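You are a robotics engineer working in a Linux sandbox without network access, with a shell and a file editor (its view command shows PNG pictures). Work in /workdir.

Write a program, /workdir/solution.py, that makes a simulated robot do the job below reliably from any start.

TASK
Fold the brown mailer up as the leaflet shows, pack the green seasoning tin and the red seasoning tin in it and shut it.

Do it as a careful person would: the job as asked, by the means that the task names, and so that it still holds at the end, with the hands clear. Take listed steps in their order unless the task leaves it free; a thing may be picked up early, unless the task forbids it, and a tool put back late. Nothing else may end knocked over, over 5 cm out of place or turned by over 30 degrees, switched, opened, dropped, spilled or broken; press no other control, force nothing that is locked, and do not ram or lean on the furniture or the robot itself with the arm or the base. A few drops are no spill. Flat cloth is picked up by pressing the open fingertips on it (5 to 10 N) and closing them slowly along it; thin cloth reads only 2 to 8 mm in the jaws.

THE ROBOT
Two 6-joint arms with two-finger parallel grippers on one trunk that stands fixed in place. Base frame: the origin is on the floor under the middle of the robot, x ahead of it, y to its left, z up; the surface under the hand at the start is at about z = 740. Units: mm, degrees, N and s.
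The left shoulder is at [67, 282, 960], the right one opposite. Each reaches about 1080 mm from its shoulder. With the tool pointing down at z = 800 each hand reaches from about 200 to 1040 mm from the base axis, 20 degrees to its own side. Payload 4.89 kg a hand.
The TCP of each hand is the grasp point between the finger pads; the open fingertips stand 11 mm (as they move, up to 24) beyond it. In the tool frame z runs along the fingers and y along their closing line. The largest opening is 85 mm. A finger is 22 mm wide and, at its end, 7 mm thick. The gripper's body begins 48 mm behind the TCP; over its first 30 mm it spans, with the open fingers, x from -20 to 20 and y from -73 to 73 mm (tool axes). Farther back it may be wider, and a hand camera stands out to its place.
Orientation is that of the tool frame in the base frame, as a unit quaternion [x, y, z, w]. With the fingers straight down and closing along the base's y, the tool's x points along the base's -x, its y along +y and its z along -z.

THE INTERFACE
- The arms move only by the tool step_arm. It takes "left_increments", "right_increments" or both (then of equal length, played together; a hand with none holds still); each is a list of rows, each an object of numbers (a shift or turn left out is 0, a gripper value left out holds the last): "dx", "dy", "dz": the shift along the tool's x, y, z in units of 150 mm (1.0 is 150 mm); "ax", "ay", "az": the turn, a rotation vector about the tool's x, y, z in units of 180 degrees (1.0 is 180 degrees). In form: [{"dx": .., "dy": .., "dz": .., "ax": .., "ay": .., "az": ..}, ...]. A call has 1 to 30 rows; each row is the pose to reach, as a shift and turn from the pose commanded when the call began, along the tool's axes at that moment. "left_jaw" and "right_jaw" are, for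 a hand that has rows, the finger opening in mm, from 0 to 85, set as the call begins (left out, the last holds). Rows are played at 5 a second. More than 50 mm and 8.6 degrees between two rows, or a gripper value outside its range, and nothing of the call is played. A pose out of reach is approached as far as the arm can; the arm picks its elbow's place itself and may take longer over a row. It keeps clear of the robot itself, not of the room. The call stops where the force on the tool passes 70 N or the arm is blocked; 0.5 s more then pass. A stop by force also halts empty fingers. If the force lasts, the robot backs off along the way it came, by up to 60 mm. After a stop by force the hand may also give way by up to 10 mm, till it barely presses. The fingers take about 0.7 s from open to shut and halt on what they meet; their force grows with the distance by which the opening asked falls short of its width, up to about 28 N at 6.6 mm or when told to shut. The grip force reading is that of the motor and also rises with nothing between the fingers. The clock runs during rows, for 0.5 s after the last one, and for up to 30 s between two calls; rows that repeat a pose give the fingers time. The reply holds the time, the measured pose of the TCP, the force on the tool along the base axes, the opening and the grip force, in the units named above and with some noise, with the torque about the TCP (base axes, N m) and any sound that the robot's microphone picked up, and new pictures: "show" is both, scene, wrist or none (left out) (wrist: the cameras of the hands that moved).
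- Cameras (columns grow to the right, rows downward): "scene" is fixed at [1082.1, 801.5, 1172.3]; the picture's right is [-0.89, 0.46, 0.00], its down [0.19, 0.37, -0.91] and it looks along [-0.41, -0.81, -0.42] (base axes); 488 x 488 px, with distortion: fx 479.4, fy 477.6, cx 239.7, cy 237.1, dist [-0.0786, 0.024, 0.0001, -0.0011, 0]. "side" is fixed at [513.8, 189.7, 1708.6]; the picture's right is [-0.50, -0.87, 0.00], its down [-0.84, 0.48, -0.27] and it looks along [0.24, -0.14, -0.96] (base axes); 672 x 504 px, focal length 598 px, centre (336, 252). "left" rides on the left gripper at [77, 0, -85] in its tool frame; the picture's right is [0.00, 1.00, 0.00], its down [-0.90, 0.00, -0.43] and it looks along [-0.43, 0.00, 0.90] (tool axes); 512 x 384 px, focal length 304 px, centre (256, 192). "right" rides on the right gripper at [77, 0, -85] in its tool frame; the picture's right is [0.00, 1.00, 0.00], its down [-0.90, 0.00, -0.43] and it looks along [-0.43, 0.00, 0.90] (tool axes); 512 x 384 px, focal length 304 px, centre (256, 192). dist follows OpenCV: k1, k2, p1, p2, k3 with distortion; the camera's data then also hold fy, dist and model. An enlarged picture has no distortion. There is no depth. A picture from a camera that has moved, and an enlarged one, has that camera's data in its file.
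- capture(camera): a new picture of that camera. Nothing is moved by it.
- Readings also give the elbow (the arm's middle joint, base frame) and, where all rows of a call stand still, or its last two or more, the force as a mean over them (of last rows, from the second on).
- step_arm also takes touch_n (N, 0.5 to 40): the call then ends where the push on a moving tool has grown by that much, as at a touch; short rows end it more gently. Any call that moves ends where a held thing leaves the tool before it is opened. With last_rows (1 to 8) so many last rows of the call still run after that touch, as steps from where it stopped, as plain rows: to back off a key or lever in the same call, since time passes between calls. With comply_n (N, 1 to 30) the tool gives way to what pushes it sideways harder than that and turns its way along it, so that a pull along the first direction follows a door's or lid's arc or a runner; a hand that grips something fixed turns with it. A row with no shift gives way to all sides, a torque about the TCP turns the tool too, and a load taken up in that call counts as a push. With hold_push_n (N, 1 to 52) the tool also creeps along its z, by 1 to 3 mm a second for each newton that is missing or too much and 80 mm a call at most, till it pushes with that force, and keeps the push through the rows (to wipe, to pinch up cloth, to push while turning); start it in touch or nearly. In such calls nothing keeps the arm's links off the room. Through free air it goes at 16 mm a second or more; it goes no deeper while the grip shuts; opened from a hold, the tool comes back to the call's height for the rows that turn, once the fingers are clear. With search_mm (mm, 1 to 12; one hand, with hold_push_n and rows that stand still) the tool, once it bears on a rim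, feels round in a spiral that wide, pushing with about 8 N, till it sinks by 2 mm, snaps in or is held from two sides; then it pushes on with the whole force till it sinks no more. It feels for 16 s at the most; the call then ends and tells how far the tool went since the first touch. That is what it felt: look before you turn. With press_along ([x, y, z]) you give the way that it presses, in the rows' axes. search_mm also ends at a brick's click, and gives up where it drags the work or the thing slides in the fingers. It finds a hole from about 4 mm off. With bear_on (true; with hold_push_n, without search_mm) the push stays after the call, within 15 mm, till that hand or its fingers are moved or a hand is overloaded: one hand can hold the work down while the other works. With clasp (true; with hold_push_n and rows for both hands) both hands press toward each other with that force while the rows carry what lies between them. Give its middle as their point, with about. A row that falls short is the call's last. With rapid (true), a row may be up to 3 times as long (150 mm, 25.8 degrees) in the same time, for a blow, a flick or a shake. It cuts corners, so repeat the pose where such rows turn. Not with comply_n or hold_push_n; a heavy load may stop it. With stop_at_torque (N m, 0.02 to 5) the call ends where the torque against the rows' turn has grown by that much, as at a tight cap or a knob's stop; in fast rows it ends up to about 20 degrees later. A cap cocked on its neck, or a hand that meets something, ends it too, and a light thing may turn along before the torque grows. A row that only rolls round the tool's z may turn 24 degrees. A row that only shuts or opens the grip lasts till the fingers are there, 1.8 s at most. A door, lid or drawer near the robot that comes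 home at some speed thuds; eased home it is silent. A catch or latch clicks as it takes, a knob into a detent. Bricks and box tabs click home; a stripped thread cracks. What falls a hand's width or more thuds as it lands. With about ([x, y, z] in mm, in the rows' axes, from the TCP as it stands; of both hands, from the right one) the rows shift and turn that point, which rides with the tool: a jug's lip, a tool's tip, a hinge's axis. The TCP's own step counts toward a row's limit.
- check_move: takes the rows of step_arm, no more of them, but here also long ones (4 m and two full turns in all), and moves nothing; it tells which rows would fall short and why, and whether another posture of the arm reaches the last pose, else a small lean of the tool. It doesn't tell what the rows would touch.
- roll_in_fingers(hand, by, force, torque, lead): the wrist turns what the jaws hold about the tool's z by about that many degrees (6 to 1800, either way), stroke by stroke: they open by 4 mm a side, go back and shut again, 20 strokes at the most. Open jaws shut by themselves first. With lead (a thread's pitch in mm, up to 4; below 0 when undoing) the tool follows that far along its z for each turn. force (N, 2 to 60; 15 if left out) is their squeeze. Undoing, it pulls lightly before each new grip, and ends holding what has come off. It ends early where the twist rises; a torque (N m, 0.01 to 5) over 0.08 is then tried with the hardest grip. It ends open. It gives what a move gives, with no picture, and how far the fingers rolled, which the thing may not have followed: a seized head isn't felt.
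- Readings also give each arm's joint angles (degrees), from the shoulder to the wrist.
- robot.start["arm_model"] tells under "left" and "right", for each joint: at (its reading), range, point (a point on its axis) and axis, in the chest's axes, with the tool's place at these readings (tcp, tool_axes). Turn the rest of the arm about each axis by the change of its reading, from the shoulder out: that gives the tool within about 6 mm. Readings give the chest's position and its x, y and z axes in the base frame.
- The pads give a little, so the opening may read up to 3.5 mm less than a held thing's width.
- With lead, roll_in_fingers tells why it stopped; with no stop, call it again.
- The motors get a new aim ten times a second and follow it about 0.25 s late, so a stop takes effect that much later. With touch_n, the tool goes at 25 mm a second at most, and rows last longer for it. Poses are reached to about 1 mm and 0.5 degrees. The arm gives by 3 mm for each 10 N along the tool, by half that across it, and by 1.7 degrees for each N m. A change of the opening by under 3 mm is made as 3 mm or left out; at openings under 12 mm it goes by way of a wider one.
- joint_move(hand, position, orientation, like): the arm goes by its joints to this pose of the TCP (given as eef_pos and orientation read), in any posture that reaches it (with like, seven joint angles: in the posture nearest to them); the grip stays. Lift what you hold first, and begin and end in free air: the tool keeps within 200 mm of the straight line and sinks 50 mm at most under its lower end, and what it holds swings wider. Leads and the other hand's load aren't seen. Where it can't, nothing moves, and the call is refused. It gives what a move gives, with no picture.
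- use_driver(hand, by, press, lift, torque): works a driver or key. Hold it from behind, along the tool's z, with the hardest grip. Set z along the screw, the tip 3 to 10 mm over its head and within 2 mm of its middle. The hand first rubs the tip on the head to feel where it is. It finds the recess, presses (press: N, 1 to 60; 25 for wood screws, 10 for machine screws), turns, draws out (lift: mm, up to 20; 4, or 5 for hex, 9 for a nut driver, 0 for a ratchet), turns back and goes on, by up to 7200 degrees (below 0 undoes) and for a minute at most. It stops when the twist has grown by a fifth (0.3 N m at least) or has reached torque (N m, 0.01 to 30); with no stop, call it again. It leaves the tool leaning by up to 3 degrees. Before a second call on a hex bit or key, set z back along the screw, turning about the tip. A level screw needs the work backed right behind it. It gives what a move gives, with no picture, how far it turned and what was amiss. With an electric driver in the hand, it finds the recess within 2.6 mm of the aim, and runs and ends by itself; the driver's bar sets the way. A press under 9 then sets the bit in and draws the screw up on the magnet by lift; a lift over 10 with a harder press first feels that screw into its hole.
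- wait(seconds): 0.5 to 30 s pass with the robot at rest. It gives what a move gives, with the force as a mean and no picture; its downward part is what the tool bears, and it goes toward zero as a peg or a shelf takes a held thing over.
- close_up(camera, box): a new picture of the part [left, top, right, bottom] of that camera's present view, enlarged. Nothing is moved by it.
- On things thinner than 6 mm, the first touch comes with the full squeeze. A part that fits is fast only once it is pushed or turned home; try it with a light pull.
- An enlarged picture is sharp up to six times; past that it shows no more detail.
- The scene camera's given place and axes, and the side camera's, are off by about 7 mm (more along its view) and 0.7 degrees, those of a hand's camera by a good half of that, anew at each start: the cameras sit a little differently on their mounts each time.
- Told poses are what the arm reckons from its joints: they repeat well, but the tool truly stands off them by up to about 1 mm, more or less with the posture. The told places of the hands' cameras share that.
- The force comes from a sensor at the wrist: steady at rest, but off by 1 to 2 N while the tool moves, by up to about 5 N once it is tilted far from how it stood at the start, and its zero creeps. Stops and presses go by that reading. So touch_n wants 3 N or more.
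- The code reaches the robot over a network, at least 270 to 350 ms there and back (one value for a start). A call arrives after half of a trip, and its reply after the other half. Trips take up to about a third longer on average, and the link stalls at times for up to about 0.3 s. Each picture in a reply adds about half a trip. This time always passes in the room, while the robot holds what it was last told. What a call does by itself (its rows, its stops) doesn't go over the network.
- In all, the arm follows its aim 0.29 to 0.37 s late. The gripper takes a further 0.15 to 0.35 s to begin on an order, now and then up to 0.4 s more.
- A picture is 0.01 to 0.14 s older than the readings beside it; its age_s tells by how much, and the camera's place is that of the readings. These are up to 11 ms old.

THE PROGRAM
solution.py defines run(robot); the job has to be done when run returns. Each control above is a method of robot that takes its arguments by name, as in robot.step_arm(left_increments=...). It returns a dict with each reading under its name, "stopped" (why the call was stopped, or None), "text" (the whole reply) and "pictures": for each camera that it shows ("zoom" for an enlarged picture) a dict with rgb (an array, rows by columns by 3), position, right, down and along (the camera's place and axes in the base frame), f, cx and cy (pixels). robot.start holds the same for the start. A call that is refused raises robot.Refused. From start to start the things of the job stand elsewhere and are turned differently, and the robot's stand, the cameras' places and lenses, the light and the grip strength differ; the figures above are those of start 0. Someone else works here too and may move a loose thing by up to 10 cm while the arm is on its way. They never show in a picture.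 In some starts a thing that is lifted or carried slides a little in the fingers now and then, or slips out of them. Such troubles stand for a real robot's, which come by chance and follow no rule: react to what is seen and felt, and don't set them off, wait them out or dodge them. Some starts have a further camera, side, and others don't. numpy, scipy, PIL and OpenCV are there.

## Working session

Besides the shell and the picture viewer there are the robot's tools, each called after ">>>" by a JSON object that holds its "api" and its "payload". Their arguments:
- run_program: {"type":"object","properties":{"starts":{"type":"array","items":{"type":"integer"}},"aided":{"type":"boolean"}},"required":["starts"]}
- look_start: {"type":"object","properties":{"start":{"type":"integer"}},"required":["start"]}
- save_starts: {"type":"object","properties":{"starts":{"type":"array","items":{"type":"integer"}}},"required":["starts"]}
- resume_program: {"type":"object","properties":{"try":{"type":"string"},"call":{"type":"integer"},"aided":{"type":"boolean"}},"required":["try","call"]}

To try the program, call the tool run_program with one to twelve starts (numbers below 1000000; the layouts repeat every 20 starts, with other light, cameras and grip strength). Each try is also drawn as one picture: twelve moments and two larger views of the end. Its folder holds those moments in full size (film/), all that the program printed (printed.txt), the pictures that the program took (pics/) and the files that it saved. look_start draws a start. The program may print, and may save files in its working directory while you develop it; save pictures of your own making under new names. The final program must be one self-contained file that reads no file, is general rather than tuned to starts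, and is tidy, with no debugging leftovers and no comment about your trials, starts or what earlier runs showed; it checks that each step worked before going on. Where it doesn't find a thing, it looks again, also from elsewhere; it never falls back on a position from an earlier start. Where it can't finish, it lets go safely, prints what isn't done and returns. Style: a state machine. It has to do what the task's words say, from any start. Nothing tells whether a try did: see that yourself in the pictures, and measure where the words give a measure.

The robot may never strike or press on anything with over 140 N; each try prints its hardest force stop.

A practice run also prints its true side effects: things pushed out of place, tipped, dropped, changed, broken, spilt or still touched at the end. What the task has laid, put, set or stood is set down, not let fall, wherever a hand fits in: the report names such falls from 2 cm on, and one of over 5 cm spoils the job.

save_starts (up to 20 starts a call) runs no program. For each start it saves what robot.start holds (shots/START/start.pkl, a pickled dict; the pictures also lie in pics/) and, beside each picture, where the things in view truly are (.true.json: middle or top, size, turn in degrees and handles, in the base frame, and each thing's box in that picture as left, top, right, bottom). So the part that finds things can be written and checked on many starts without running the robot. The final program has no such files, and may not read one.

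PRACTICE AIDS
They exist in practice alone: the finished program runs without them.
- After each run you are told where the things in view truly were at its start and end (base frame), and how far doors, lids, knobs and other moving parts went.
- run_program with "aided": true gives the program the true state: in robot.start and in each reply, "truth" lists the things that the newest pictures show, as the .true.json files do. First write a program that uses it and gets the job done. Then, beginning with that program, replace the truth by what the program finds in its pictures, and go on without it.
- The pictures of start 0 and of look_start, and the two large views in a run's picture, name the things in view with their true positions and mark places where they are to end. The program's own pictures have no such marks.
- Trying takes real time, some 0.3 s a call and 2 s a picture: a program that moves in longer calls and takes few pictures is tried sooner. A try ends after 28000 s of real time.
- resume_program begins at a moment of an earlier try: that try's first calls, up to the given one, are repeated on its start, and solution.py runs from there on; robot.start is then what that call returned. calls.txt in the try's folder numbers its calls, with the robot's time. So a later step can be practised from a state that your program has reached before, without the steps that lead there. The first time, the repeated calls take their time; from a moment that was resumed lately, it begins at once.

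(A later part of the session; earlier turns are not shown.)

>>> {"api": "run_program", "payload": {"starts": [21,23,29,30,32,38,45,51,54,42,53,55], "aided": true}}

```text
start 21: the program ran to its end; ended at 1982 s after 624 calls; force stops 0; side effects: none; picture: runs/085_start21/film.png
truly, at the start (base frame, mm): brown mailer middle [430.0, 621.0, 741.0], turned -57.0 degrees; seasoning tin middle [484.0, 333.0, 756.0], turned -120.0 degrees; brown mailer inside top [433.0, 623.0, 743.0], turned -57.0 degrees; seasoning tin middle [571.0, 284.0, 756.0], turned -120.0 degrees; brown mailer front wall middle [358.0, 574.0, 741.0], turned to 0.0 degrees (shut 90.0, open 0.0); brown mailer right front ear middle [422.0, 480.0, 741.0], turned to -0.0 degrees (shut 90.0, open 0.0); brown mailer right outer wall middle [498.0, 516.0, 741.0], turned to -0.0 degrees (shut 90.0, open 0.0); brown mailer right wall top middle [517.0, 487.0, 741.0], turned to 0.0 degrees (shut 90.0, open 0.0); brown mailer left front ear middle [297.0, 670.0, 741.0], turned to -0.0 degrees (shut 90.0, open 0.0); brown mailer right inner wall middle [536.0, 458.0, 741.0], turned to 0.0 degrees (shut 90.0, open 0.0); brown mailer right back ear middle [562.0, 572.0, 741.0], turned to 0.0 degrees (shut 90.0, open 0.0); brown mailer back wall middle [502.0, 668.0, 741.0], turned to -0.0 degrees (shut 90.0, open 0.0); prep board middle [527.0, 309.0, 743.0], turned -120.0 degrees; brown mailer left outer wall middle [361.0, 726.0, 741.0], turned to -0.0 degrees (shut 90.0, open 0.0); brown mailer left wall top middle [342.0, 755.0, 741.0], turned to 0.0 degrees (shut 90.0, open 0.0); brown mailer left back ear middle [438.0, 762.0, 741.0], turned to 0.0 degrees (shut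 90.0, open 0.0)
truly, at the end (base frame, mm): brown mailer middle [425.0, 178.0, 741.0], turned -29.0 degrees; seasoning tin middle [459.0, 162.0, 752.0], turned -119.0 degrees; brown mailer inside top [427.0, 182.0, 743.0], turned -29.0 degrees; seasoning tin middle [394.0, 198.0, 752.0], turned -119.0 degrees
truly, parts that move: brown mailer front wall turns from 90 (shut) to 0 (open) degrees: 0 at the start, 0 to 151.4 on the way, 89.3 at the end; brown mailer right front ear turns from 90 (shut) to 0 (open) degrees: -0 at the start, -40.2 to 164.5 on the way, 90 at the end; brown mailer right outer wall turns from 90 (shut) to 0 (open) degrees: -0 at the start, -1.2 to 90.6 on the way, 89.6 at the end; brown mailer right wall top turns from 90 (shut) to 0 (open) degrees: 0 at the start, 0 to 98.9 on the way, 93.2 at the end; brown mailer left front ear turns from 90 (shut) to 0 (open) degrees: -0 at the start, -40.2 to 150.2 on the way, 89.5 at the end; brown mailer right inner wall turns from 90 (shut) to 0 (open) degrees: 0 at the start, 0 to 109.1 on the way, 86.2 at the end; brown mailer right back ear turns from 90 (shut) to 0 (open) degrees: 0 at the start, -33.5 to 162.7 on the way, 90.1 at the end; brown mailer back wall turns from 90 (shut) to 0 (open) degrees: -0 at the start, -0 to 149.5 on the way, 91 at the end

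start 23: the program ran to its end; ended at 2539 s after 777 calls; force stops 0; side effects: none; picture: runs/085_start23/film.png
truly, at the start (base frame, mm): brown mailer middle [361.0, 694.0, 741.0], turned -97.0 degrees; seasoning tin middle [381.0, 298.0, 756.0], turned 31.0 degrees; brown mailer inside top [365.0, 693.0, 743.0], turned -97.0 degrees; seasoning tin middle [330.0, 384.0, 756.0], turned 31.0 degrees; brown mailer right inner wall middle [337.0, 501.0, 741.0], turned to 0.0 degrees (shut 90.0, open 0.0); brown mailer right wall top middle [341.0, 535.0, 741.0], turned to 0.0 degrees (shut 90.0, open 0.0); brown mailer right outer wall middle [346.0, 570.0, 741.0], turned to -0.0 degrees (shut 90.0, open 0.0); brown mailer right back ear middle [430.0, 571.0, 741.0], turned to 0.0 degrees (shut 90.0, open 0.0); prep board middle [356.0, 341.0, 743.0], turned 31.0 degrees; brown mailer right front ear middle [263.0, 591.0, 741.0], turned to -0.0 degrees (shut 90.0, open 0.0); brown mailer right lid wing middle [516.0, 569.0, 741.0], turned to 0.0 degrees (shut 90.0, open 0.0); brown mailer back wall middle [446.0, 684.0, 741.0], turned to -0.0 degrees (shut 90.0, open 0.0); brown mailer front wall middle [276.0, 704.0, 741.0], turned to 0.0 degrees (shut 90.0, open 0.0); brown mailer lid middle [529.0, 673.0, 741.0], turned to -0.0 degrees (shut 90.0, open 0.0); brown mailer tuck flap middle [608.0, 664.0, 741.0], turned to -0.0 degrees (shut 90.0, open 0.0); brown mailer left back ear middle [458.0, 797.0, 741.0], turned to 0.0 degrees (shut 90.0, open 0.0)
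truly, at the end (base frame, mm): brown mailer middle [550.0, 201.0, 741.0], turned -76.0 degrees; seasoning tin middle [563.0, 160.0, 752.0], turned -170.0 degrees; brown mailer inside top [554.0, 202.0, 743.0], turned -76.0 degrees; seasoning tin middle [542.0, 239.0, 752.0], turned -166.0 degrees; prep board middle [362.0, 345.0, 743.0], turned 31.0 degrees
truly, parts that move: brown mailer right inner wall turns from 90 (shut) to 0 (open) degrees: 0 at the start, 0 to 109.5 on the way, 85.9 at the end; brown mailer right wall top turns from 90 (shut) to 0 (open) degrees: 0 at the start, 0 to 99.3 on the way, 93.4 at the end; brown mailer right outer wall turns from 90 (shut) to 0 (open) degrees: -0 at the start, -0.1 to 90.4 on the way, 89.6 at the end; brown mailer right back ear turns from 90 (shut) to 0 (open) degrees: 0 at the start, -32.8 to 152.1 on the way, 89.5 at the end; brown mailer right front ear turns from 90 (shut) to 0 (open) degrees: -0 at the start, -36.4 to 153.2 on the way, 89.6 at the end; brown mailer right lid wing turns from 90 (shut) to 0 (open) degrees: 0 at the start, 0 to 167.3 on the way, 98.4 at the end; brown mailer back wall turns from 90 (shut) to 0 (open) degrees: -0 at the start, -0 to 149.4 on the way, 91 at the end; brown mailer front wall turns from 90 (shut) to 0 (open) degrees: 0 at the start, 0 to 150.4 on the way, 89.4 at the end
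  !! 621 stopped in row 11 (left hand): the held thing left the tool; the comma
trouble (pack the red tin): the left hand was stopped: stopped in row 11 (left hand): the held thing left the tool; the commanded pose is now the measured one
trouble (pack the red tin): the tin does not come to rest where it should

start 29: the program ran to its end; ended at 2066 s after 642 calls; force stops 0; side effects: none; picture: runs/085_start29/film.png
truly, at the start (base frame, mm): brown mailer middle [380.0, 720.0, 741.0], turned -81.0 degrees; seasoning tin middle [390.0, 391.0, 756.0], turned 178.0 degrees; brown mailer inside top [384.0, 721.0, 743.0], turned -81.0 degrees; seasoning tin middle [387.0, 291.0, 756.0], turned 178.0 degrees; brown mailer left front ear middle [279.0, 819.0, 741.0], turned to -0.0 degrees (shut 90.0, open 0.0); brown mailer left inner wall middle [349.0, 912.0, 741.0], turned to 0.0 degrees (shut 90.0, open 0.0); brown mailer left wall top middle [354.0, 878.0, 741.0], turned to 0.0 degrees (shut 90.0, open 0.0); brown mailer left outer wall middle [360.0, 843.0, 741.0], turned to -0.0 degrees (shut 90.0, open 0.0); brown mailer front wall middle [296.0, 706.0, 741.0], turned to 0.0 degrees (shut 90.0, open 0.0); brown mailer left back ear middle [445.0, 846.0, 741.0], turned to 0.0 degrees (shut 90.0, open 0.0); prep board middle [388.0, 341.0, 743.0], turned 178.0 degrees; brown mailer back wall middle [465.0, 734.0, 741.0], turned to -0.0 degrees (shut 90.0, open 0.0); brown mailer left lid wing middle [531.0, 851.0, 741.0], turned to 0.0 degrees (shut 90.0, open 0.0); brown mailer right front ear middle [316.0, 594.0, 741.0], turned to -0.0 degrees (shut 90.0, open 0.0)
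truly, at the end (base frame, mm): brown mailer middle [574.0, 205.0, 741.0], turned -75.0 degrees; seasoning tin middle [586.0, 169.0, 752.0], turned -165.0 degrees; brown mailer inside top [578.0, 207.0, 743.0], turned -75.0 degrees; seasoning tin middle [567.0, 243.0, 752.0], turned -165.0 degrees; prep board middle [390.0, 343.0, 743.0], turned 177.0 degrees
truly, parts that move: brown mailer left front ear turns from 90 (shut) to 0 (open) degrees: -0 at the start, -36.8 to 160.7 on the way, 89.5 at the end; brown mailer left inner wall turns from 90 (shut) to 0 (open) degrees: 0 at the start, 0 to 109.5 on the way, 85.7 at the end; brown mailer left wall top turns from 90 (shut) to 0 (open) degrees: 0 at the start, 0 to 98.8 on the way, 93.6 at the end; brown mailer left outer wall turns from 90 (shut) to 0 (open) degrees: -0 at the start, -0 to 90.5 on the way, 89.6 at the end; brown mailer front wall turns from 90 (shut) to 0 (open) degrees: 0 at the start, 0 to 150.5 on the way, 89.2 at the end; brown mailer left back ear turns from 90 (shut) to 0 (open) degrees: 0 at the start, -34.2 to 162.6 on the way, 89.5 at the end; brown mailer back wall turns from 90 (shut) to 0 (open) degrees: -0 at the start, -0 to 149.7 on the way, 91.1 at the end; brown mailer left lid wing turns from 90 (shut) to 0 (open) degrees: 0 at the start, -1.5 to 171.4 on the way, 99.9 at the end
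trouble (crease the second side): the edge still lies on the table

start 30: the program ran to its end; ended at 1945 s after 615 calls; force stops 0; side effects: none; picture: runs/085_start30/film.png
truly, at the start (base frame, mm): brown mailer middle [775.0, 242.0, 741.0], turned -56.0 degrees; seasoning tin middle [594.0, -17.0, 756.0], turned -24.0 degrees; brown mailer inside top [779.0, 245.0, 743.0], turned -56.0 degrees; seasoning tin middle [634.0, 74.0, 756.0], turned -24.0 degrees; brown mailer left inner wall middle [666.0, 403.0, 741.0], turned to -0.0 degrees (shut 90.0, open 0.0); brown mailer left front ear middle [642.0, 289.0, 741.0], turned to -0.0 degrees (shut 90.0, open 0.0); brown mailer left wall top middle [685.0, 374.0, 741.0], turned to -0.0 degrees (shut 90.0, open 0.0); brown mailer left outer wall middle [705.0, 346.0, 741.0], turned to -0.0 degrees (shut 90.0, open 0.0); prep board middle [614.0, 28.0, 743.0], turned -24.0 degrees; brown mailer left back ear middle [781.0, 384.0, 741.0], turned to 0.0 degrees (shut 90.0, open 0.0); brown mailer front wall middle [705.0, 194.0, 741.0], turned to 0.0 degrees (shut 90.0, open 0.0); brown mailer right front ear middle [770.0, 101.0, 741.0], turned to -0.0 degrees (shut 90.0, open 0.0); brown mailer left lid wing middle [856.0, 425.0, 741.0], turned to 0.0 degrees (shut 90.0, open 0.0); brown mailer back wall middle [846.0, 291.0, 741.0], turned to -0.0 degrees (shut 90.0, open 0.0); mailer leaflet middle [931.0, -53.0, 873.0], turned -152.0 degrees
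truly, at the end (base frame, mm): brown mailer middle [423.0, -75.0, 741.0], turned -90.0 degrees; seasoning tin middle [427.0, -113.0, 752.0], turned -1.0 degrees; brown mailer inside top [427.0, -75.0, 743.0], turned -90.0 degrees; seasoning tin middle [428.0, -39.0, 752.0], turned 0.0 degrees
truly, parts that move: brown mailer left inner wall turns from 90 (shut) to 0 (open) degrees: -0 at the start, -0 to 109.2 on the way, 85.8 at the end; brown mailer left front ear turns from 90 (shut) to 0 (open) degrees: -0 at the start, -31.9 to 156.2 on the way, 89.5 at the end; brown mailer left wall top turns from 90 (shut) to 0 (open) degrees: -0 at the start, -0 to 98.4 on the way, 93.5 at the end; brown mailer left outer wall turns from 90 (shut) to 0 (open) degrees: -0 at the start, -0 to 90.5 on the way, 89.6 at the end; brown mailer left back ear turns from 90 (shut) to 0 (open) degrees: 0 at the start, -27.8 to 163.5 on the way, 89.5 at the end; brown mailer front wall turns from 90 (shut) to 0 (open) degrees: 0 at the start, 0 to 149.4 on the way, 89.3 at the end; brown mailer right front ear turns from 90 (shut) to 0 (open) degrees: -0 at the start, -31.9 to 153.8 on the way, 89.5 at the end; brown mailer left lid wing turns from 90 (shut) to 0 (open) degrees: 0 at the start, -0.4 to 169.6 on the way, 99.2 at the end

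start 32: the program ran to its end; ended at 2015 s after 614 calls; force stops 0; side effects: none; picture: runs/085_start32/film.png
truly, at the start (base frame, mm): brown mailer middle [435.0, 636.0, 741.0], turned -81.0 degrees; seasoning tin middle [473.0, 200.0, 756.0], turned -55.0 degrees; brown mailer inside top [439.0, 637.0, 743.0], turned -81.0 degrees; seasoning tin middle [555.0, 256.0, 756.0], turned -55.0 degrees; brown mailer back wall middle [519.0, 650.0, 741.0], turned to -0.0 degrees (shut 90.0, open 0.0); brown mailer right back ear middle [536.0, 538.0, 741.0], turned to 0.0 degrees (shut 90.0, open 0.0); brown mailer lid middle [602.0, 664.0, 741.0], turned to -0.0 degrees (shut 90.0, open 0.0); brown mailer right outer wall middle [455.0, 513.0, 741.0], turned to -0.0 degrees (shut 90.0, open 0.0); brown mailer right lid wing middle [619.0, 560.0, 741.0], turned to 0.0 degrees (shut 90.0, open 0.0); prep board middle [514.0, 228.0, 743.0], turned -56.0 degrees; brown mailer right wall top middle [461.0, 478.0, 741.0], turned to 0.0 degrees (shut 90.0, open 0.0); brown mailer left back ear middle [499.0, 762.0, 741.0], turned to 0.0 degrees (shut 90.0, open 0.0); brown mailer front wall middle [351.0, 622.0, 741.0], turned to 0.0 degrees (shut 90.0, open 0.0); brown mailer left lid wing middle [585.0, 768.0, 741.0], turned to 0.0 degrees (shut 90.0, open 0.0); brown mailer right front ear middle [370.0, 510.0, 741.0], turned to -0.0 degrees (shut 90.0, open 0.0); brown mailer left outer wall middle [414.0, 759.0, 741.0], turned to -0.0 degrees (shut 90.0, open 0.0)
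truly, at the end (base frame, mm): brown mailer middle [651.0, 74.0, 741.0], turned -91.0 degrees; seasoning tin middle [654.0, 35.0, 752.0], turned 179.0 degrees; brown mailer inside top [655.0, 74.0, 743.0], turned -91.0 degrees; seasoning tin middle [656.0, 109.0, 752.0], turned -1.0 degrees
truly, parts that move: brown mailer back wall turns from 90 (shut) to 0 (open) degrees: -0 at the start, -0 to 149.3 on the way, 91 at the end; brown mailer right back ear turns from 90 (shut) to 0 (open) degrees: 0 at the start, -32.9 to 151.8 on the way, 89.5 at the end; brown mailer lid turns from 90 (shut) to 0 (open) degrees: -0 at the start, -36.9 to 90.9 on the way, 90.8 at the end; brown mailer right outer wall turns from 90 (shut) to 0 (open) degrees: -0 at the start, -1.3 to 90.4 on the way, 89.6 at the end; brown mailer right lid wing turns from 90 (shut) to 0 (open) degrees: 0 at the start, 0 to 166.1 on the way, 98 at the end; brown mailer right wall top turns from 90 (shut) to 0 (open) degrees: 0 at the start, 0 to 99.3 on the way, 93.5 at the end; brown mailer left back ear turns from 90 (shut) to 0 (open) degrees: 0 at the start, -32.9 to 164 on the way, 89.5 at the end; brown mailer front wall turns from 90 (shut) to 0 (open) degrees: 0 at the start, 0 to 150 on the way, 89.3 at the end

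start 38: the program ran to its end; ended at 2041 s after 643 calls; force stops 0; side effects: none; picture: runs/085_start38/film.png
truly, at the start (base frame, mm): brown mailer middle [801.0, 184.0, 741.0], turned -161.0 degrees; seasoning tin middle [550.0, -139.0, 756.0], turned -103.0 degrees; brown mailer inside top [802.0, 180.0, 743.0], turned -161.0 degrees; seasoning tin middle [647.0, -162.0, 756.0], turned -103.0 degrees; brown mailer right front ear middle [666.0, 227.0, 741.0], turned to -0.0 degrees (shut 90.0, open 0.0); prep board middle [598.0, -150.0, 743.0], turned -103.0 degrees; brown mailer front wall middle [773.0, 265.0, 741.0], turned to 0.0 degrees (shut 90.0, open 0.0); brown mailer right outer wall middle [682.0, 144.0, 741.0], turned to -0.0 degrees (shut 90.0, open 0.0); brown mailer right wall top middle [649.0, 132.0, 741.0], turned to 0.0 degrees (shut 90.0, open 0.0); brown mailer right inner wall middle [617.0, 121.0, 741.0], turned to 0.0 degrees (shut 90.0, open 0.0); brown mailer left front ear middle [881.0, 300.0, 741.0], turned to -0.0 degrees (shut 90.0, open 0.0); brown mailer right back ear middle [720.0, 68.0, 741.0], turned to 0.0 degrees (shut 90.0, open 0.0); brown mailer back wall middle [828.0, 103.0, 741.0], turned to -0.0 degrees (shut 90.0, open 0.0); brown mailer left outer wall middle [919.0, 224.0, 741.0], turned to -0.0 degrees (shut 90.0, open 0.0); brown mailer right lid wing middle [756.0, -10.0, 741.0], turned to 0.0 degrees (shut 90.0, open 0.0)
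truly, at the end (base frame, mm): brown mailer middle [650.0, 51.0, 741.0], turned -104.0 degrees; seasoning tin middle [645.0, 10.0, 752.0], turned -14.0 degrees; brown mailer inside top [653.0, 50.0, 743.0], turned -104.0 degrees; seasoning tin middle [662.0, 82.0, 752.0], turned -13.0 degrees
truly, parts that move: brown mailer right front ear turns from 90 (shut) to 0 (open) degrees: -0 at the start, -28.9 to 153.1 on the way, 89.6 at the end; brown mailer front wall turns from 90 (shut) to 0 (open) degrees: 0 at the start, 0 to 148.7 on the way, 89.3 at the end; brown mailer right outer wall turns from 90 (shut) to 0 (open) degrees: -0 at the start, -0.1 to 90.4 on the way, 89.6 at the end; brown mailer right wall top turns from 90 (shut) to 0 (open) degrees: 0 at the start, 0 to 99.2 on the way, 93.6 at the end; brown mailer right inner wall turns from 90 (shut) to 0 (open) degrees: 0 at the start, 0 to 107.6 on the way, 85.7 at the end; brown mailer left front ear turns from 90 (shut) to 0 (open) degrees: -0 at the start, -28.9 to 162.1 on the way, 89.5 at the end; brown mailer right back ear turns from 90 (shut) to 0 (open) degrees: 0 at the start, -27.8 to 150.4 on the way, 89.5 at the end; brown mailer back wall turns from 90 (shut) to 0 (open) degrees: -0 at the start, -0 to 148 on the way, 91.1 at the end

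start 45: the program ran to its end; ended at 1879 s after 607 calls; force stops 0; side effects: none; picture: runs/085_start45/film.png
truly, at the start (base frame, mm): brown mailer middle [825.0, 225.0, 741.0], turned -168.0 degrees; seasoning tin middle [507.0, 31.0, 756.0], turned -170.0 degrees; brown mailer inside top [825.0, 221.0, 743.0], turned -168.0 degrees; seasoning tin middle [524.0, -68.0, 756.0], turned -170.0 degrees; brown mailer right front ear middle [695.0, 283.0, 741.0], turned to -0.0 degrees (shut 90.0, open 0.0); brown mailer right inner wall middle [635.0, 183.0, 741.0], turned to 0.0 degrees (shut 90.0, open 0.0); brown mailer right wall top middle [668.0, 191.0, 741.0], turned to 0.0 degrees (shut 90.0, open 0.0); prep board middle [515.0, -18.0, 743.0], turned -170.0 degrees; brown mailer right outer wall middle [702.0, 198.0, 741.0], turned to -0.0 degrees (shut 90.0, open 0.0); brown mailer front wall middle [806.0, 308.0, 741.0], turned to 0.0 degrees (shut 90.0, open 0.0); brown mailer right back ear middle [732.0, 118.0, 741.0], turned to 0.0 degrees (shut 90.0, open 0.0); brown mailer right lid wing middle [758.0, 37.0, 741.0], turned to 0.0 degrees (shut 90.0, open 0.0)
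truly, at the end (base frame, mm): brown mailer middle [679.0, 53.0, 741.0], turned -90.0 degrees; seasoning tin middle [684.0, 13.0, 752.0], turned 180.0 degrees; brown mailer inside top [683.0, 53.0, 743.0], turned -90.0 degrees; seasoning tin middle [684.0, 88.0, 752.0], turned -180.0 degrees
truly, parts that move: brown mailer right front ear turns from 90 (shut) to 0 (open) degrees: -0 at the start, -37.8 to 153.5 on the way, 89.5 at the end; brown mailer right inner wall turns from 90 (shut) to 0 (open) degrees: 0 at the start, 0 to 108.8 on the way, 85.8 at the end; brown mailer right wall top turns from 90 (shut) to 0 (open) degrees: 0 at the start, 0 to 99.2 on the way, 93.5 at the end; brown mailer right outer wall turns from 90 (shut) to 0 (open) degrees: -0 at the start, -0.1 to 90.4 on the way, 89.6 at the end; brown mailer front wall turns from 90 (shut) to 0 (open) degrees: 0 at the start, 0 to 150.8 on the way, 89.3 at the end; brown mailer right back ear turns from 90 (shut) to 0 (open) degrees: 0 at the start, -27.9 to 151.1 on the way, 89.5 at the end; brown mailer right lid wing turns from 90 (shut) to 0 (open) degrees: 0 at the start, 0 to 161.7 on the way, 95.5 at the end; brown mailer back wall turns from 90 (shut) to 0 (open) degrees: -0 at the start, -0 to 148.2 on the way, 91 at the end

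start 51: the program ran to its end; ended at 1862 s after 568 calls; force stops 0; side effects: none; picture: runs/085_start51/film.png
truly, at the start (base frame, mm): brown mailer middle [760.0, 51.0, 741.0], turned -156.0 degrees; seasoning tin middle [537.0, -138.0, 756.0], turned -166.0 degrees; brown mailer inside top [762.0, 47.0, 743.0], turned -156.0 degrees; seasoning tin middle [562.0, -235.0, 756.0], turned -166.0 degrees; brown mailer right front ear middle [622.0, 83.0, 741.0], turned to -0.0 degrees (shut 90.0, open 0.0); brown mailer front wall middle [726.0, 129.0, 741.0], turned to 0.0 degrees (shut 90.0, open 0.0); brown mailer right outer wall middle [645.0, 1.0, 741.0], turned to -0.0 degrees (shut 90.0, open 0.0); prep board middle [550.0, -187.0, 743.0], turned -166.0 degrees; brown mailer left front ear middle [831.0, 173.0, 741.0], turned to -0.0 degrees (shut 90.0, open 0.0); brown mailer right wall top middle [613.0, -13.0, 741.0], turned to 0.0 degrees (shut 90.0, open 0.0); brown mailer right inner wall middle [582.0, -27.0, 741.0], turned to 0.0 degrees (shut 90.0, open 0.0); brown mailer left outer wall middle [875.0, 101.0, 741.0], turned to -0.0 degrees (shut 90.0, open 0.0); brown mailer right back ear middle [689.0, -72.0, 741.0], turned to 0.0 degrees (shut 90.0, open 0.0); brown mailer back wall middle [794.0, -28.0, 741.0], turned to -0.0 degrees (shut 90.0, open 0.0); brown mailer left wall top middle [907.0, 115.0, 741.0], turned to 0.0 degrees (shut 90.0, open 0.0); brown mailer right lid wing middle [731.0, -147.0, 741.0], turned to 0.0 degrees (shut 90.0, open 0.0)
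truly, at the end (base frame, mm): brown mailer middle [674.0, -51.0, 741.0], turned -90.0 degrees; seasoning tin middle [677.0, -91.0, 752.0], turned 179.0 degrees; brown mailer inside top [678.0, -51.0, 743.0], turned -90.0 degrees; seasoning tin middle [678.0, -18.0, 752.0], turned 179.0 degrees
truly, parts that move: brown mailer right front ear turns from 90 (shut) to 0 (open) degrees: -0 at the start, -27.9 to 152 on the way, 89.5 at the end; brown mailer front wall turns from 90 (shut) to 0 (open) degrees: 0 at the start, 0 to 148.5 on the way, 89.4 at the end; brown mailer right outer wall turns from 90 (shut) to 0 (open) degrees: -0 at the start, -0.1 to 90.4 on the way, 89.6 at the end; brown mailer left front ear turns from 90 (shut) to 0 (open) degrees: -0 at the start, -27.9 to 162.6 on the way, 90 at the end; brown mailer right wall top turns from 90 (shut) to 0 (open) degrees: 0 at the start, 0 to 98.5 on the way, 93.1 at the end; brown mailer right inner wall turns from 90 (shut) to 0 (open) degrees: 0 at the start, 0 to 108.2 on the way, 86.2 at the end; brown mailer left outer wall turns from 90 (shut) to 0 (open) degrees: -0 at the start, -0.6 to 90.5 on the way, 89.6 at the end; brown mailer right back ear turns from 90 (shut) to 0 (open) degrees: 0 at the start, -29.3 to 150.7 on the way, 89.5 at the end

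start 54: the program ran to its end; ended at 1916 s after 617 calls; force stops 0; side effects: none; picture: runs/085_start54/film.png
truly, at the start (base frame, mm): brown mailer middle [800.0, 112.0, 741.0], turned -136.0 degrees; seasoning tin middle [664.0, -176.0, 756.0], turned -173.0 degrees; brown mailer inside top [803.0, 109.0, 743.0], turned -136.0 degrees; seasoning tin middle [677.0, -275.0, 756.0], turned -173.0 degrees; prep board middle [670.0, -225.0, 743.0], turned -173.0 degrees; brown mailer right front ear middle [660.0, 94.0, 741.0], turned to -0.0 degrees (shut 90.0, open 0.0); brown mailer front wall middle [741.0, 173.0, 741.0], turned to 0.0 degrees (shut 90.0, open 0.0); brown mailer right outer wall middle [710.0, 26.0, 741.0], turned to -0.0 degrees (shut 90.0, open 0.0); brown mailer right wall top middle [685.0, 1.0, 741.0], turned to 0.0 degrees (shut 90.0, open 0.0); brown mailer left front ear middle [824.0, 251.0, 741.0], turned to -0.0 degrees (shut 90.0, open 0.0); brown mailer right inner wall middle [660.0, -22.0, 741.0], turned to 0.0 degrees (shut 90.0, open 0.0); brown mailer right lid wing middle [841.0, -83.0, 741.0], turned to 0.0 degrees (shut 90.0, open 0.0); brown mailer right back ear middle [776.0, -28.0, 741.0], turned to 0.0 degrees (shut 90.0, open 0.0); brown mailer left outer wall middle [891.0, 198.0, 741.0], turned to -0.0 degrees (shut 90.0, open 0.0); brown mailer back wall middle [859.0, 50.0, 741.0], turned to -0.0 degrees (shut 90.0, open 0.0)
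truly, at the end (base frame, mm): brown mailer middle [673.0, 28.0, 741.0], turned -120.0 degrees; seasoning tin middle [653.0, -8.0, 752.0], turned 150.0 degrees; brown mailer inside top [676.0, 26.0, 743.0], turned -120.0 degrees; seasoning tin middle [691.0, 56.0, 752.0], turned 150.0 degrees
truly, parts that move: brown mailer right front ear turns from 90 (shut) to 0 (open) degrees: -0 at the start, -30.4 to 151.8 on the way, 89.5 at the end; brown mailer front wall turns from 90 (shut) to 0 (open) degrees: 0 at the start, 0 to 149.1 on the way, 89.3 at the end; brown mailer right outer wall turns from 90 (shut) to 0 (open) degrees: -0 at the start, -0 to 90.4 on the way, 89.6 at the end; brown mailer right wall top turns from 90 (shut) to 0 (open) degrees: 0 at the start, 0 to 98.1 on the way, 93.6 at the end; brown mailer left front ear turns from 90 (shut) to 0 (open) degrees: -0 at the start, -30.4 to 160.4 on the way, 90 at the end; brown mailer right inner wall turns from 90 (shut) to 0 (open) degrees: 0 at the start, 0 to 109.7 on the way, 85.8 at the end; brown mailer right lid wing turns from 90 (shut) to 0 (open) degrees: 0 at the start, 0 to 167.6 on the way, 98.7 at the end; brown mailer right back ear turns from 90 (shut) to 0 (open) degrees: 0 at the start, -30.1 to 152.9 on the way, 89.5 at the end

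start 42: the program ran to its end; ended at 1936 s after 598 calls; force stops 0; side effects: none; picture: runs/085_start42/film.png
truly, at the start (base frame, mm): brown mailer middle [793.0, 154.0, 741.0], turned -136.0 degrees; seasoning tin middle [683.0, -209.0, 756.0], turned 17.0 degrees; brown mailer inside top [796.0, 151.0, 743.0], turned -136.0 degrees; seasoning tin middle [654.0, -113.0, 756.0], turned 17.0 degrees; brown mailer right front ear middle [653.0, 136.0, 741.0], turned to -0.0 degrees (shut 90.0, open 0.0); brown mailer front wall middle [734.0, 215.0, 741.0], turned to 0.0 degrees (shut 90.0, open 0.0); prep board middle [669.0, -161.0, 743.0], turned 17.0 degrees; brown mailer right outer wall middle [703.0, 67.0, 741.0], turned to -0.0 degrees (shut 90.0, open 0.0); brown mailer right wall top middle [678.0, 43.0, 741.0], turned to 0.0 degrees (shut 90.0, open 0.0); brown mailer right inner wall middle [653.0, 19.0, 741.0], turned to 0.0 degrees (shut 90.0, open 0.0); brown mailer left front ear middle [816.0, 294.0, 741.0], turned to -0.0 degrees (shut 90.0, open 0.0); brown mailer right back ear middle [769.0, 15.0, 741.0], turned to 0.0 degrees (shut 90.0, open 0.0); brown mailer left outer wall middle [883.0, 241.0, 741.0], turned to -0.0 degrees (shut 90.0, open 0.0); brown mailer back wall middle [852.0, 92.0, 741.0], turned to -0.0 degrees (shut 90.0, open 0.0); brown mailer right lid wing middle [835.0, -41.0, 741.0], turned to 0.0 degrees (shut 90.0, open 0.0); brown mailer left wall top middle [908.0, 265.0, 741.0], turned to 0.0 degrees (shut 90.0, open 0.0)
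truly, at the end (base frame, mm): brown mailer middle [473.0, -128.0, 741.0], turned -105.0 degrees; seasoning tin middle [467.0, -167.0, 752.0], turned -15.0 degrees; brown mailer inside top [477.0, -129.0, 743.0], turned -105.0 degrees; seasoning tin middle [487.0, -95.0, 752.0], turned -15.0 degrees
truly, parts that move: brown mailer right front ear turns from 90 (shut) to 0 (open) degrees: -0 at the start, -34.7 to 162.2 on the way, 89.7 at the end; brown mailer front wall turns from 90 (shut) to 0 (open) degrees: 0 at the start, 0 to 150.1 on the way, 89.3 at the end; brown mailer right outer wall turns from 90 (shut) to 0 (open) degrees: -0 at the start, -0 to 90.6 on the way, 89.6 at the end; brown mailer right wall top turns from 90 (shut) to 0 (open) degrees: 0 at the start, 0 to 98.7 on the way, 93.6 at the end; brown mailer right inner wall turns from 90 (shut) to 0 (open) degrees: 0 at the start, 0 to 109.6 on the way, 85.7 at the end; brown mailer left front ear turns from 90 (shut) to 0 (open) degrees: -0 at the start, -34.7 to 151.2 on the way, 89.5 at the end; brown mailer right back ear turns from 90 (shut) to 0 (open) degrees: 0 at the start, -32.3 to 164.1 on the way, 89.7 at the end; brown mailer left outer wall turns from 90 (shut) to 0 (open) degrees: -0 at the start, -2.9 to 90.5 on the way, 89.6 at the end

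start 53: the program ran to its end; ended at 1836 s after 603 calls; force stops 0; side effects: none; picture: runs/085_start53/film.png
truly, at the start (base frame, mm): brown mailer middle [755.0, 135.0, 741.0], turned -156.0 degrees; seasoning tin middle [576.0, -77.0, 756.0], turned 104.0 degrees; brown mailer inside top [757.0, 132.0, 743.0], turned -156.0 degrees; seasoning tin middle [479.0, -101.0, 756.0], turned 104.0 degrees; brown mailer right front ear middle [617.0, 165.0, 741.0], turned to -0.0 degrees (shut 90.0, open 0.0); brown mailer front wall middle [720.0, 213.0, 741.0], turned to 0.0 degrees (shut 90.0, open 0.0); prep board middle [527.0, -89.0, 743.0], turned 104.0 degrees; brown mailer right lid wing middle [729.0, -63.0, 741.0], turned to 0.0 degrees (shut 90.0, open 0.0); brown mailer right outer wall middle [641.0, 84.0, 741.0], turned to -0.0 degrees (shut 90.0, open 0.0); brown mailer right wall top middle [609.0, 69.0, 741.0], turned to 0.0 degrees (shut 90.0, open 0.0); brown mailer left front ear middle [824.0, 259.0, 741.0], turned to -0.0 degrees (shut 90.0, open 0.0); brown mailer right inner wall middle [578.0, 55.0, 741.0], turned to 0.0 degrees (shut 90.0, open 0.0); brown mailer right back ear middle [686.0, 12.0, 741.0], turned to 0.0 degrees (shut 90.0, open 0.0); brown mailer tuck flap middle [858.0, -92.0, 741.0], turned to -0.0 degrees (shut 90.0, open 0.0); brown mailer lid middle [825.0, -19.0, 741.0], turned to -0.0 degrees (shut 90.0, open 0.0); brown mailer left outer wall middle [869.0, 187.0, 741.0], turned to -0.0 degrees (shut 90.0, open 0.0)
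truly, at the end (base frame, mm): brown mailer middle [673.0, 103.0, 741.0], turned -120.0 degrees; seasoning tin middle [656.0, 69.0, 752.0], turned 149.0 degrees; brown mailer inside top [676.0, 101.0, 743.0], turned -120.0 degrees; seasoning tin middle [696.0, 133.0, 752.0], turned 151.0 degrees
truly, parts that move: brown mailer right front ear turns from 90 (shut) to 0 (open) degrees: -0 at the start, -38.7 to 153.9 on the way, 89.6 at the end; brown mailer front wall turns from 90 (shut) to 0 (open) degrees: 0 at the start, 0 to 151 on the way, 89.4 at the end; brown mailer right lid wing turns from 90 (shut) to 0 (open) degrees: 0 at the start, 0 to 165.7 on the way, 96.6 at the end; brown mailer right outer wall turns from 90 (shut) to 0 (open) degrees: -0 at the start, -0.1 to 90.4 on the way, 89.6 at the end; brown mailer right wall top turns from 90 (shut) to 0 (open) degrees: 0 at the start, 0 to 99.2 on the way, 93.7 at the end; brown mailer left front ear turns from 90 (shut) to 0 (open) degrees: -0 at the start, -38.7 to 158.2 on the way, 89.5 at the end; brown mailer right inner wall turns from 90 (shut) to 0 (open) degrees: 0 at the start, 0 to 106.2 on the way, 85.7 at the end; brown mailer right back ear turns from 90 (shut) to 0 (open) degrees: 0 at the start, -33.8 to 152 on the way, 89.5 at the end

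start 55: the program ran to its end; ended at 1933 s after 594 calls; force stops 0; side effects: none; picture: runs/085_start55/film.png
truly, at the start (base frame, mm): brown mailer middle [429.0, 623.0, 741.0], turned -99.0 degrees; seasoning tin middle [454.0, 234.0, 756.0], turned -2.0 degrees; brown mailer inside top [433.0, 623.0, 743.0], turned -99.0 degrees; seasoning tin middle [457.0, 334.0, 756.0], turned -2.0 degrees; brown mailer left outer wall middle [448.0, 747.0, 741.0], turned to -0.0 degrees (shut 90.0, open 0.0); brown mailer back wall middle [514.0, 610.0, 741.0], turned to -0.0 degrees (shut 90.0, open 0.0); brown mailer left back ear middle [530.0, 723.0, 741.0], turned to 0.0 degrees (shut 90.0, open 0.0); brown mailer front wall middle [345.0, 636.0, 741.0], turned to 0.0 degrees (shut 90.0, open 0.0); brown mailer left wall top middle [454.0, 781.0, 741.0], turned to 0.0 degrees (shut 90.0, open 0.0); brown mailer left front ear middle [363.0, 749.0, 741.0], turned to -0.0 degrees (shut 90.0, open 0.0); brown mailer left inner wall middle [459.0, 815.0, 741.0], turned to 0.0 degrees (shut 90.0, open 0.0); brown mailer lid middle [596.0, 597.0, 741.0], turned to -0.0 degrees (shut 90.0, open 0.0); brown mailer right outer wall middle [410.0, 500.0, 741.0], turned to -0.0 degrees (shut 90.0, open 0.0); brown mailer left lid wing middle [613.0, 701.0, 741.0], turned to 0.0 degrees (shut 90.0, open 0.0); brown mailer right back ear middle [494.0, 498.0, 741.0], turned to 0.0 degrees (shut 90.0, open 0.0); brown mailer right front ear middle [328.0, 524.0, 741.0], turned to -0.0 degrees (shut 90.0, open 0.0)
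truly, at the end (base frame, mm): brown mailer middle [619.0, 99.0, 741.0], turned -76.0 degrees; seasoning tin middle [629.0, 63.0, 752.0], turned 13.0 degrees; seasoning tin middle [614.0, 136.0, 752.0], turned 14.0 degrees
truly, parts that move: brown mailer left outer wall turns from 90 (shut) to 0 (open) degrees: -0 at the start, -0 to 90.6 on the way, 89.6 at the end; brown mailer back wall turns from 90 (shut) to 0 (open) degrees: -0 at the start, -0 to 148.1 on the way, 90.9 at the end; brown mailer left back ear turns from 90 (shut) to 0 (open) degrees: 0 at the start, -27.8 to 165.7 on the way, 89.5 at the end; brown mailer front wall turns from 90 (shut) to 0 (open) degrees: 0 at the start, 0 to 151.6 on the way, 89.4 at the end; brown mailer left wall top turns from 90 (shut) to 0 (open) degrees: 0 at the start, 0 to 99 on the way, 93.6 at the end; brown mailer left front ear turns from 90 (shut) to 0 (open) degrees: -0 at the start, -41 to 161 on the way, 89.5 at the end; brown mailer left inner wall turns from 90 (shut) to 0 (open) degrees: 0 at the start, 0 to 109.4 on the way, 85.7 at the end; brown mailer lid turns from 90 (shut) to 0 (open) degrees: -0 at the start, -36.9 to 90.5 on the way, 90.5 at the end
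trouble (crease the second side): the edge still lies on the table
```

```bash
cd /workdir; cat dev/aid.py | head -120; for r in runs/085_*; do echo $r $(tail -2 $r/notes.txt | cut -c1-100 | tr '\n' ' '); done
```

```text
# ================= dev: truth eyes and logging
import pickle, time, os
np.set_printoptions(precision=1, suppress=True, linewidth=200)
TRUTH, LOG, CALLS, T0 = {}, [], [0], time.time()
FULL = {n: 'brown mailer ' + ({'front': 'front wall', 'back': 'back wall', 'lid': 'lid', 'tuck': 'tuck flap'}.get(n) or ('left ', 'right ')[n[1] > 0] + {'outer': 'outer wall', 'top': 'wall top', 'inner': 'inner wall', 'wing': 'lid wing'}.get(n[0], n[0])) for n in PANELS if n != 'floor'}
def absorb(reply):
    if 'truth' in reply:
        TRUTH['fresh'] = reply['truth']
        for t in reply['truth']: TRUTH[t['name']] = t
def true_box(): t = TRUTH['brown mailer']; return lying((*t['centre'][:2], t['yaw']))
def true_folds(): return {n: TRUTH[f]['now'] for n, f in FULL.items() if f in TRUTH}
def short(folds): return ' '.join('%s=%.0f' % (n[:2] if isinstance(n, str) else ''.join(w[0] for w in n[0].split()) + '+-'[n[1] < 0], v) for n, v in folds.items() if abs(v) > 1.5)
_call = Rig.call
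def call(self, control, **a):
    r = _call(self, control, **a); CALLS[0] += 1; absorb(r)
    if 'heard' in r['text']: print('   ', CALLS[0], [l for l in r['text'].splitlines() if l.startswith('heard')])
    if r.get('stopped') and 'touch_n' not in a and ('left the tool' not in r['stopped'] or any(len(v) for v in self.load.values())) or 'out of reach' in r['text']: print('  !!', CALLS[0], (r.get('stopped') or 'out of reach')[:70])
    return r
Rig.call = call
_capture = Eyes.capture
def capture(self, hand):
    p = _capture(self, hand)
    p.entry = dict(call=CALLS[0], hand=hand, pic=self.rig.readings['pictures'][hand], pose=p.tcp, balls=[self.rig.balls(h) for h in HANDS], grey=self.grey[hand], truth=TRUTH.get('fresh'), what='survey')
    LOG.append(p.entry); return p
Eyes.capture = capture
def dump(job):
    for e in LOG:
        if e['pic']['rgb'].ndim == 3: e['pic'] = dict(e['pic'], rgb=cv2.imencode('.png', e['pic']['rgb'])[1].ravel())
    pickle.dump(LOG, open('log.pkl', 'wb'))
def peek(rig):
    try: rig.call('capture', camera='side')
    except Trouble: rig.call('capture', camera='scene')
if RESUME: Eyes.__init__ = lambda self, rig: self.__dict__.update(rig=rig, figure=MailerFigure())
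KEEP = ('table', 'box', 'board', 'home', 'parking', 'stations', 'folds', 'locked', 'tins', 'slots', 'holding', 'held', 'carried', 'outcomes', 'firm', 'stage')
SAVED, TOLD = {}, {}
_print = print
def print(*a, **k):
    if a[0] != 'done:':
        _print(*a, file=NOTES, flush=True)
        if LOUD or not str(a[0]).startswith('  ') or str(a[0]).startswith('  !!'): _print(*a)
NOTES = open('notes.txt', 'w') if __name__ != 'builtins' else None
def run(robot):
    global RESUME, LAST
    absorb(robot.start); first = 0
    if RESUME:
        RESUME = min(RESUME, key=lambda r: sum(np.linalg.norm(pickle.loads(r)[1]['aim'][h][:3, 3] - robot.start[h + '_eef_pos']) for h in HANDS) + abs(pickle.loads(r)[1].get('clock', robot.start['clock']) - robot.start['clock'])); LAST = min(LAST, pickle.loads(RESUME)[1]['last'])
    if RESUME and 'arm_model' not in robot.start: robot.start['arm_model'] = pickle.loads(RESUME)[1]['arm_model']
    job = Job(robot)
    if RESUME:
        first, d = pickle.loads(RESUME)
        for k in KEEP: setattr(job, k, d.get(k))
        job.eyes.__dict__.update(d['eyes']); job.planner = Planner(job.rig, job.table, d['leaflet']); job.planner.leaflet = d['leaflet']; job.planner.margins = d.get('margins', {}); job.rig.aim = d['aim']; CALLS[0] = d['calls']; TRUTH.update(d['truth'])
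        if job.holding: job.rig.busy.add(job.holding[1])
    def wrapped(k, action):
        def go():
            if k: SAVED[CALLS[0]] = pickle.dumps((k, dict({n: getattr(job, n) for n in KEEP}, eyes={n: v for n, v in job.eyes.__dict__.items() if n not in ('rig', 'figure') and not callable(v)}, leaflet=job.planner.leaflet, aim=job.rig.aim, calls=CALLS[0], truth=TRUTH, clock=job.rig.readings['clock'])))
            start = CALLS[0]
            try: action()
            finally:
                if k == 0 and job.stations:
                    print('  park', job.parking, ' '.join('%s%s%s%d' % ('' if i and (v[0] == list(job.stations.values())[::-1][i - 1][0]).all() else '(%d,%d,%d)' % tuple(v[0]), v[1][0], '+-'[v[2] < 0], v[3]) for i, v in enumerate(list(job.stations.values())[::-1])))
                if job.box is not None: print('  #%d %ds' % (CALLS[0], time.time() - T0), '%d,%d,%d' % tuple(spot_of(job.box)), short({n: v for n, v in job.folds.items() if abs(v - TOLD.get(n, 0)) > 2.5})); TOLD.update(job.folds)
                pickle.dump(SAVED, open('saved.pkl', 'wb'))
        return go
    job.states = [(n, wrapped(k, a)) for k, (n, a) in enumerate(job.states)][first:LAST]
    job.TRIES = TRIES
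    if LAST < 99 or TRIES < 4: job.give_up = lambda state: print('NOT DONE'); job.clear_hands = lambda: None
    try: job.run()
    except Exception:
        import traceback; print('  ' + traceback.format_exc()); print('CRASH', traceback.format_exc().splitlines()[-1][:90])
    finally: dump(job)
_planner = Planner.__init__
def planner(self, arms, table, leaflet): _planner(self, arms, table, leaflet); self.leaflet = leaflet
Planner.__init__ = planner

def watch(name):
    inner = getattr(Eyes, name)
    def outer(self, picture, *a):
        r = inner(self, picture, *a)
        try: tell(self, picture, a, r)
        except Exception as error: print('    log error', repr(error))
        return r
    def tell(self, picture, a, r):
        picture, *earlier = picture if isinstance(picture, list) else [picture]
        e = picture.entry
        e.setdefault('seen', []).append(dict(name=name, earlier=[p.entry['call'] for p in earlier], args=pickle.loads(pickle.dumps(a)), result=r, fixes=self.fixes.copy(), doubt=self.doubt.copy())); e['what'] = name
        fresh = {t['name']: t for t in e['truth'] or []}; note = ''
        if name == 'mailer':
            note = ' prior off %.0f ' % offset(a[0], r[0]) * int(offset(a[0], r[0]) > 7) + ' '.join('%s(%s)' % (short({n: v}) or short({n: 9})[:-1] + '0', '%.0f' % fresh[FULL[n]]['now'] if FULL[n] in fresh else '') for n, v in r[2].items())
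            if 'brown mailer' in fresh:
                d = spot_of(inverse(true_box()) @ r[0]); e['err'] = d
                if np.linalg.norm(d * (1, 1, 1.5)) > 4.5: note += ' ERR %s' % d
        elif name == 'held_tin':
            D = TIN_GRIP @ inverse(r[0]); note = str(np.r_[D[:3, 3], Rotation.from_matrix(D[:3, :3]).as_rotvec(degrees=True)])
        else:
            c = [np.linalg.norm(t['centre'][:2] - r[0][:2, 3]) for t in e['truth'] or [] if t['name'] == ('prep board' if name == 'board' else 'seasoning tin')]
            if c and min(c) > 8: note = 'ERR %.0f' % min(c)
        if note or r[1] < 1: print('    %d %s q%.2f' % (e['call'], name + '2' * len(earlier), r[1]), note)
    setattr(Eyes, name, outer)
for _name in ('mailer', 'board', 'tin', 'held_tin'): watch(_name)
runs/085_start21 #610 3603s 424,178,-28 tu=111 li=92 #623 3656s 424,178,-28
runs/085_start23 #742 4189s 548,199,-76 tu=108 li=92 #775 4307s 548,199,-76
runs/085_start29 #615 3812s 575,205,-74 tu=106 li=92 #641 3903s 575,205,-74
runs/085_start30 #596 3414s 422,-75,-90 tu=112 li=92 #613 3487s 422,-75,-90
runs/085_start32 #598 3648s 650,72,-90 tu=114 li=92 #613 3707s 650,72,-90
runs/085_start38 #628 3574s 648,50,-103 tu=111 li=91 #641 3621s 648,50,-103
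runs/085_start42 #582 3523s 474,-129,-104 tu=112 li=91 #596 3583s 474,-129,-104
runs/085_start45 #588 3389s 678,52,-89 tu=85 li=91 #605 3454s 678,52,-89
runs/085_start51 #549 3281s 674,-51,-89 tu=84 li=92 #565 3333s 674,-51,-89
runs/085_start53 #587 3371s 673,103,-119 tu=109 li=91 #602 3420s 673,103,-119
runs/085_start54 #574 3411s 672,27,-119 tu=109 li=92 #615 3554s 672,27,-119
runs/085_start55 #571 3582s 620,97,-76 tu=108 li=92 #593 3667s 620,97,-76
```

```bash
cd /workdir && grep -n -B6 -A22 "left the tool" runs/085_start23/notes.txt | cut -c1-200 | head -70; sed -n 612,660p runs/085_start23/calls.txt | cut -c1-170
```

```text
62-  #542 3278s 552,200,-75 w+=99
63-    569 mailer q1.35 li=-19(-19) tu=71(69)
64-    571 mailer2 q1.39 li=-19(-19) tu=69(69)
65-  #571 3505s 550,200,-76 tu=69 li=-19
66-    597 held_tin q2.33 [ 1.4 -1.7 -1.6  0.1  0.2 -0.2]
67-  #607 3652s 550,200,-76 
68:  !! 621 stopped in row 11 (left hand): the held thing left the tool; the comma
69-  #621 3695s 550,200,-76 
70:trouble (pack the red tin): the left hand was stopped: stopped in row 11 (left hand): the held thing left the tool; the commanded pose is now the measured one
71-    649 held_tin q1.61 [ 1.2 -1.8  2.6  1.8 -1.6 -0. ]
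72-  #651 3817s 548,199,-76 
73-trouble (pack the red tin): the tin does not come to rest where it should
74-    689 held_tin q1.58 [ 1.3 -2.   2.4 -1.3 -1.6 -0.2]
75-  #699 3986s 551,201,-76 
76-    740 mailer q1.45 li=93(90) tu=106(89)
77-    742 mailer2 q1.48 li=92(90) tu=108(89)
78-  #742 4189s 548,199,-76 tu=108 li=92
79-  #775 4307s 548,199,-76 
612 2024.0 s step_arm
613 2024.3 s capture
614 2029.9 s step_arm
615 2030.2 s capture
616 2032.2 s step_arm
617 2033.6 s step_arm
618 2037.1 s step_arm
619 2039.9 s step_arm
620 2041.7 s step_arm
621 2045.8 s step_arm
622 2053.7 s step_arm
623 2058.5 s step_arm
624 2065.5 s step_arm
625 2066.7 s step_arm
626 2068.2 s step_arm
627 2068.5 s capture
628 2076.8 s step_arm
629 2078.0 s step_arm
630 2079.5 s step_arm
631 2086.5 s step_arm
632 2088.9 s step_arm
633 2089.2 s capture
634 2095.6 s step_arm
635 2095.9 s capture
636 2102.2 s step_arm
637 2102.6 s capture
638 2109.9 s step_arm
639 2110.2 s capture
640 2112.2 s step_arm
641 2115.6 s step_arm
642 2118.4 s step_arm
643 2120.2 s step_arm
644 2127.8 s step_arm
645 2132.4 s step_arm
646 2139.0 s step_arm
647 2140.4 s step_arm
648 2140.8 s capture
649 2142.1 s capture
650 2150.2 s step_arm
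651 2153.6 s step_arm
652 2160.1 s step_arm
653 2161.5 s step_arm
654 2169.1 s step_arm
655 2173.5 s step_arm
656 2175.0 s step_arm
657 2178.1 s step_arm
658 2180.4 s step_arm
659 2182.8 s step_arm
660 2184.8 s step_arm
```

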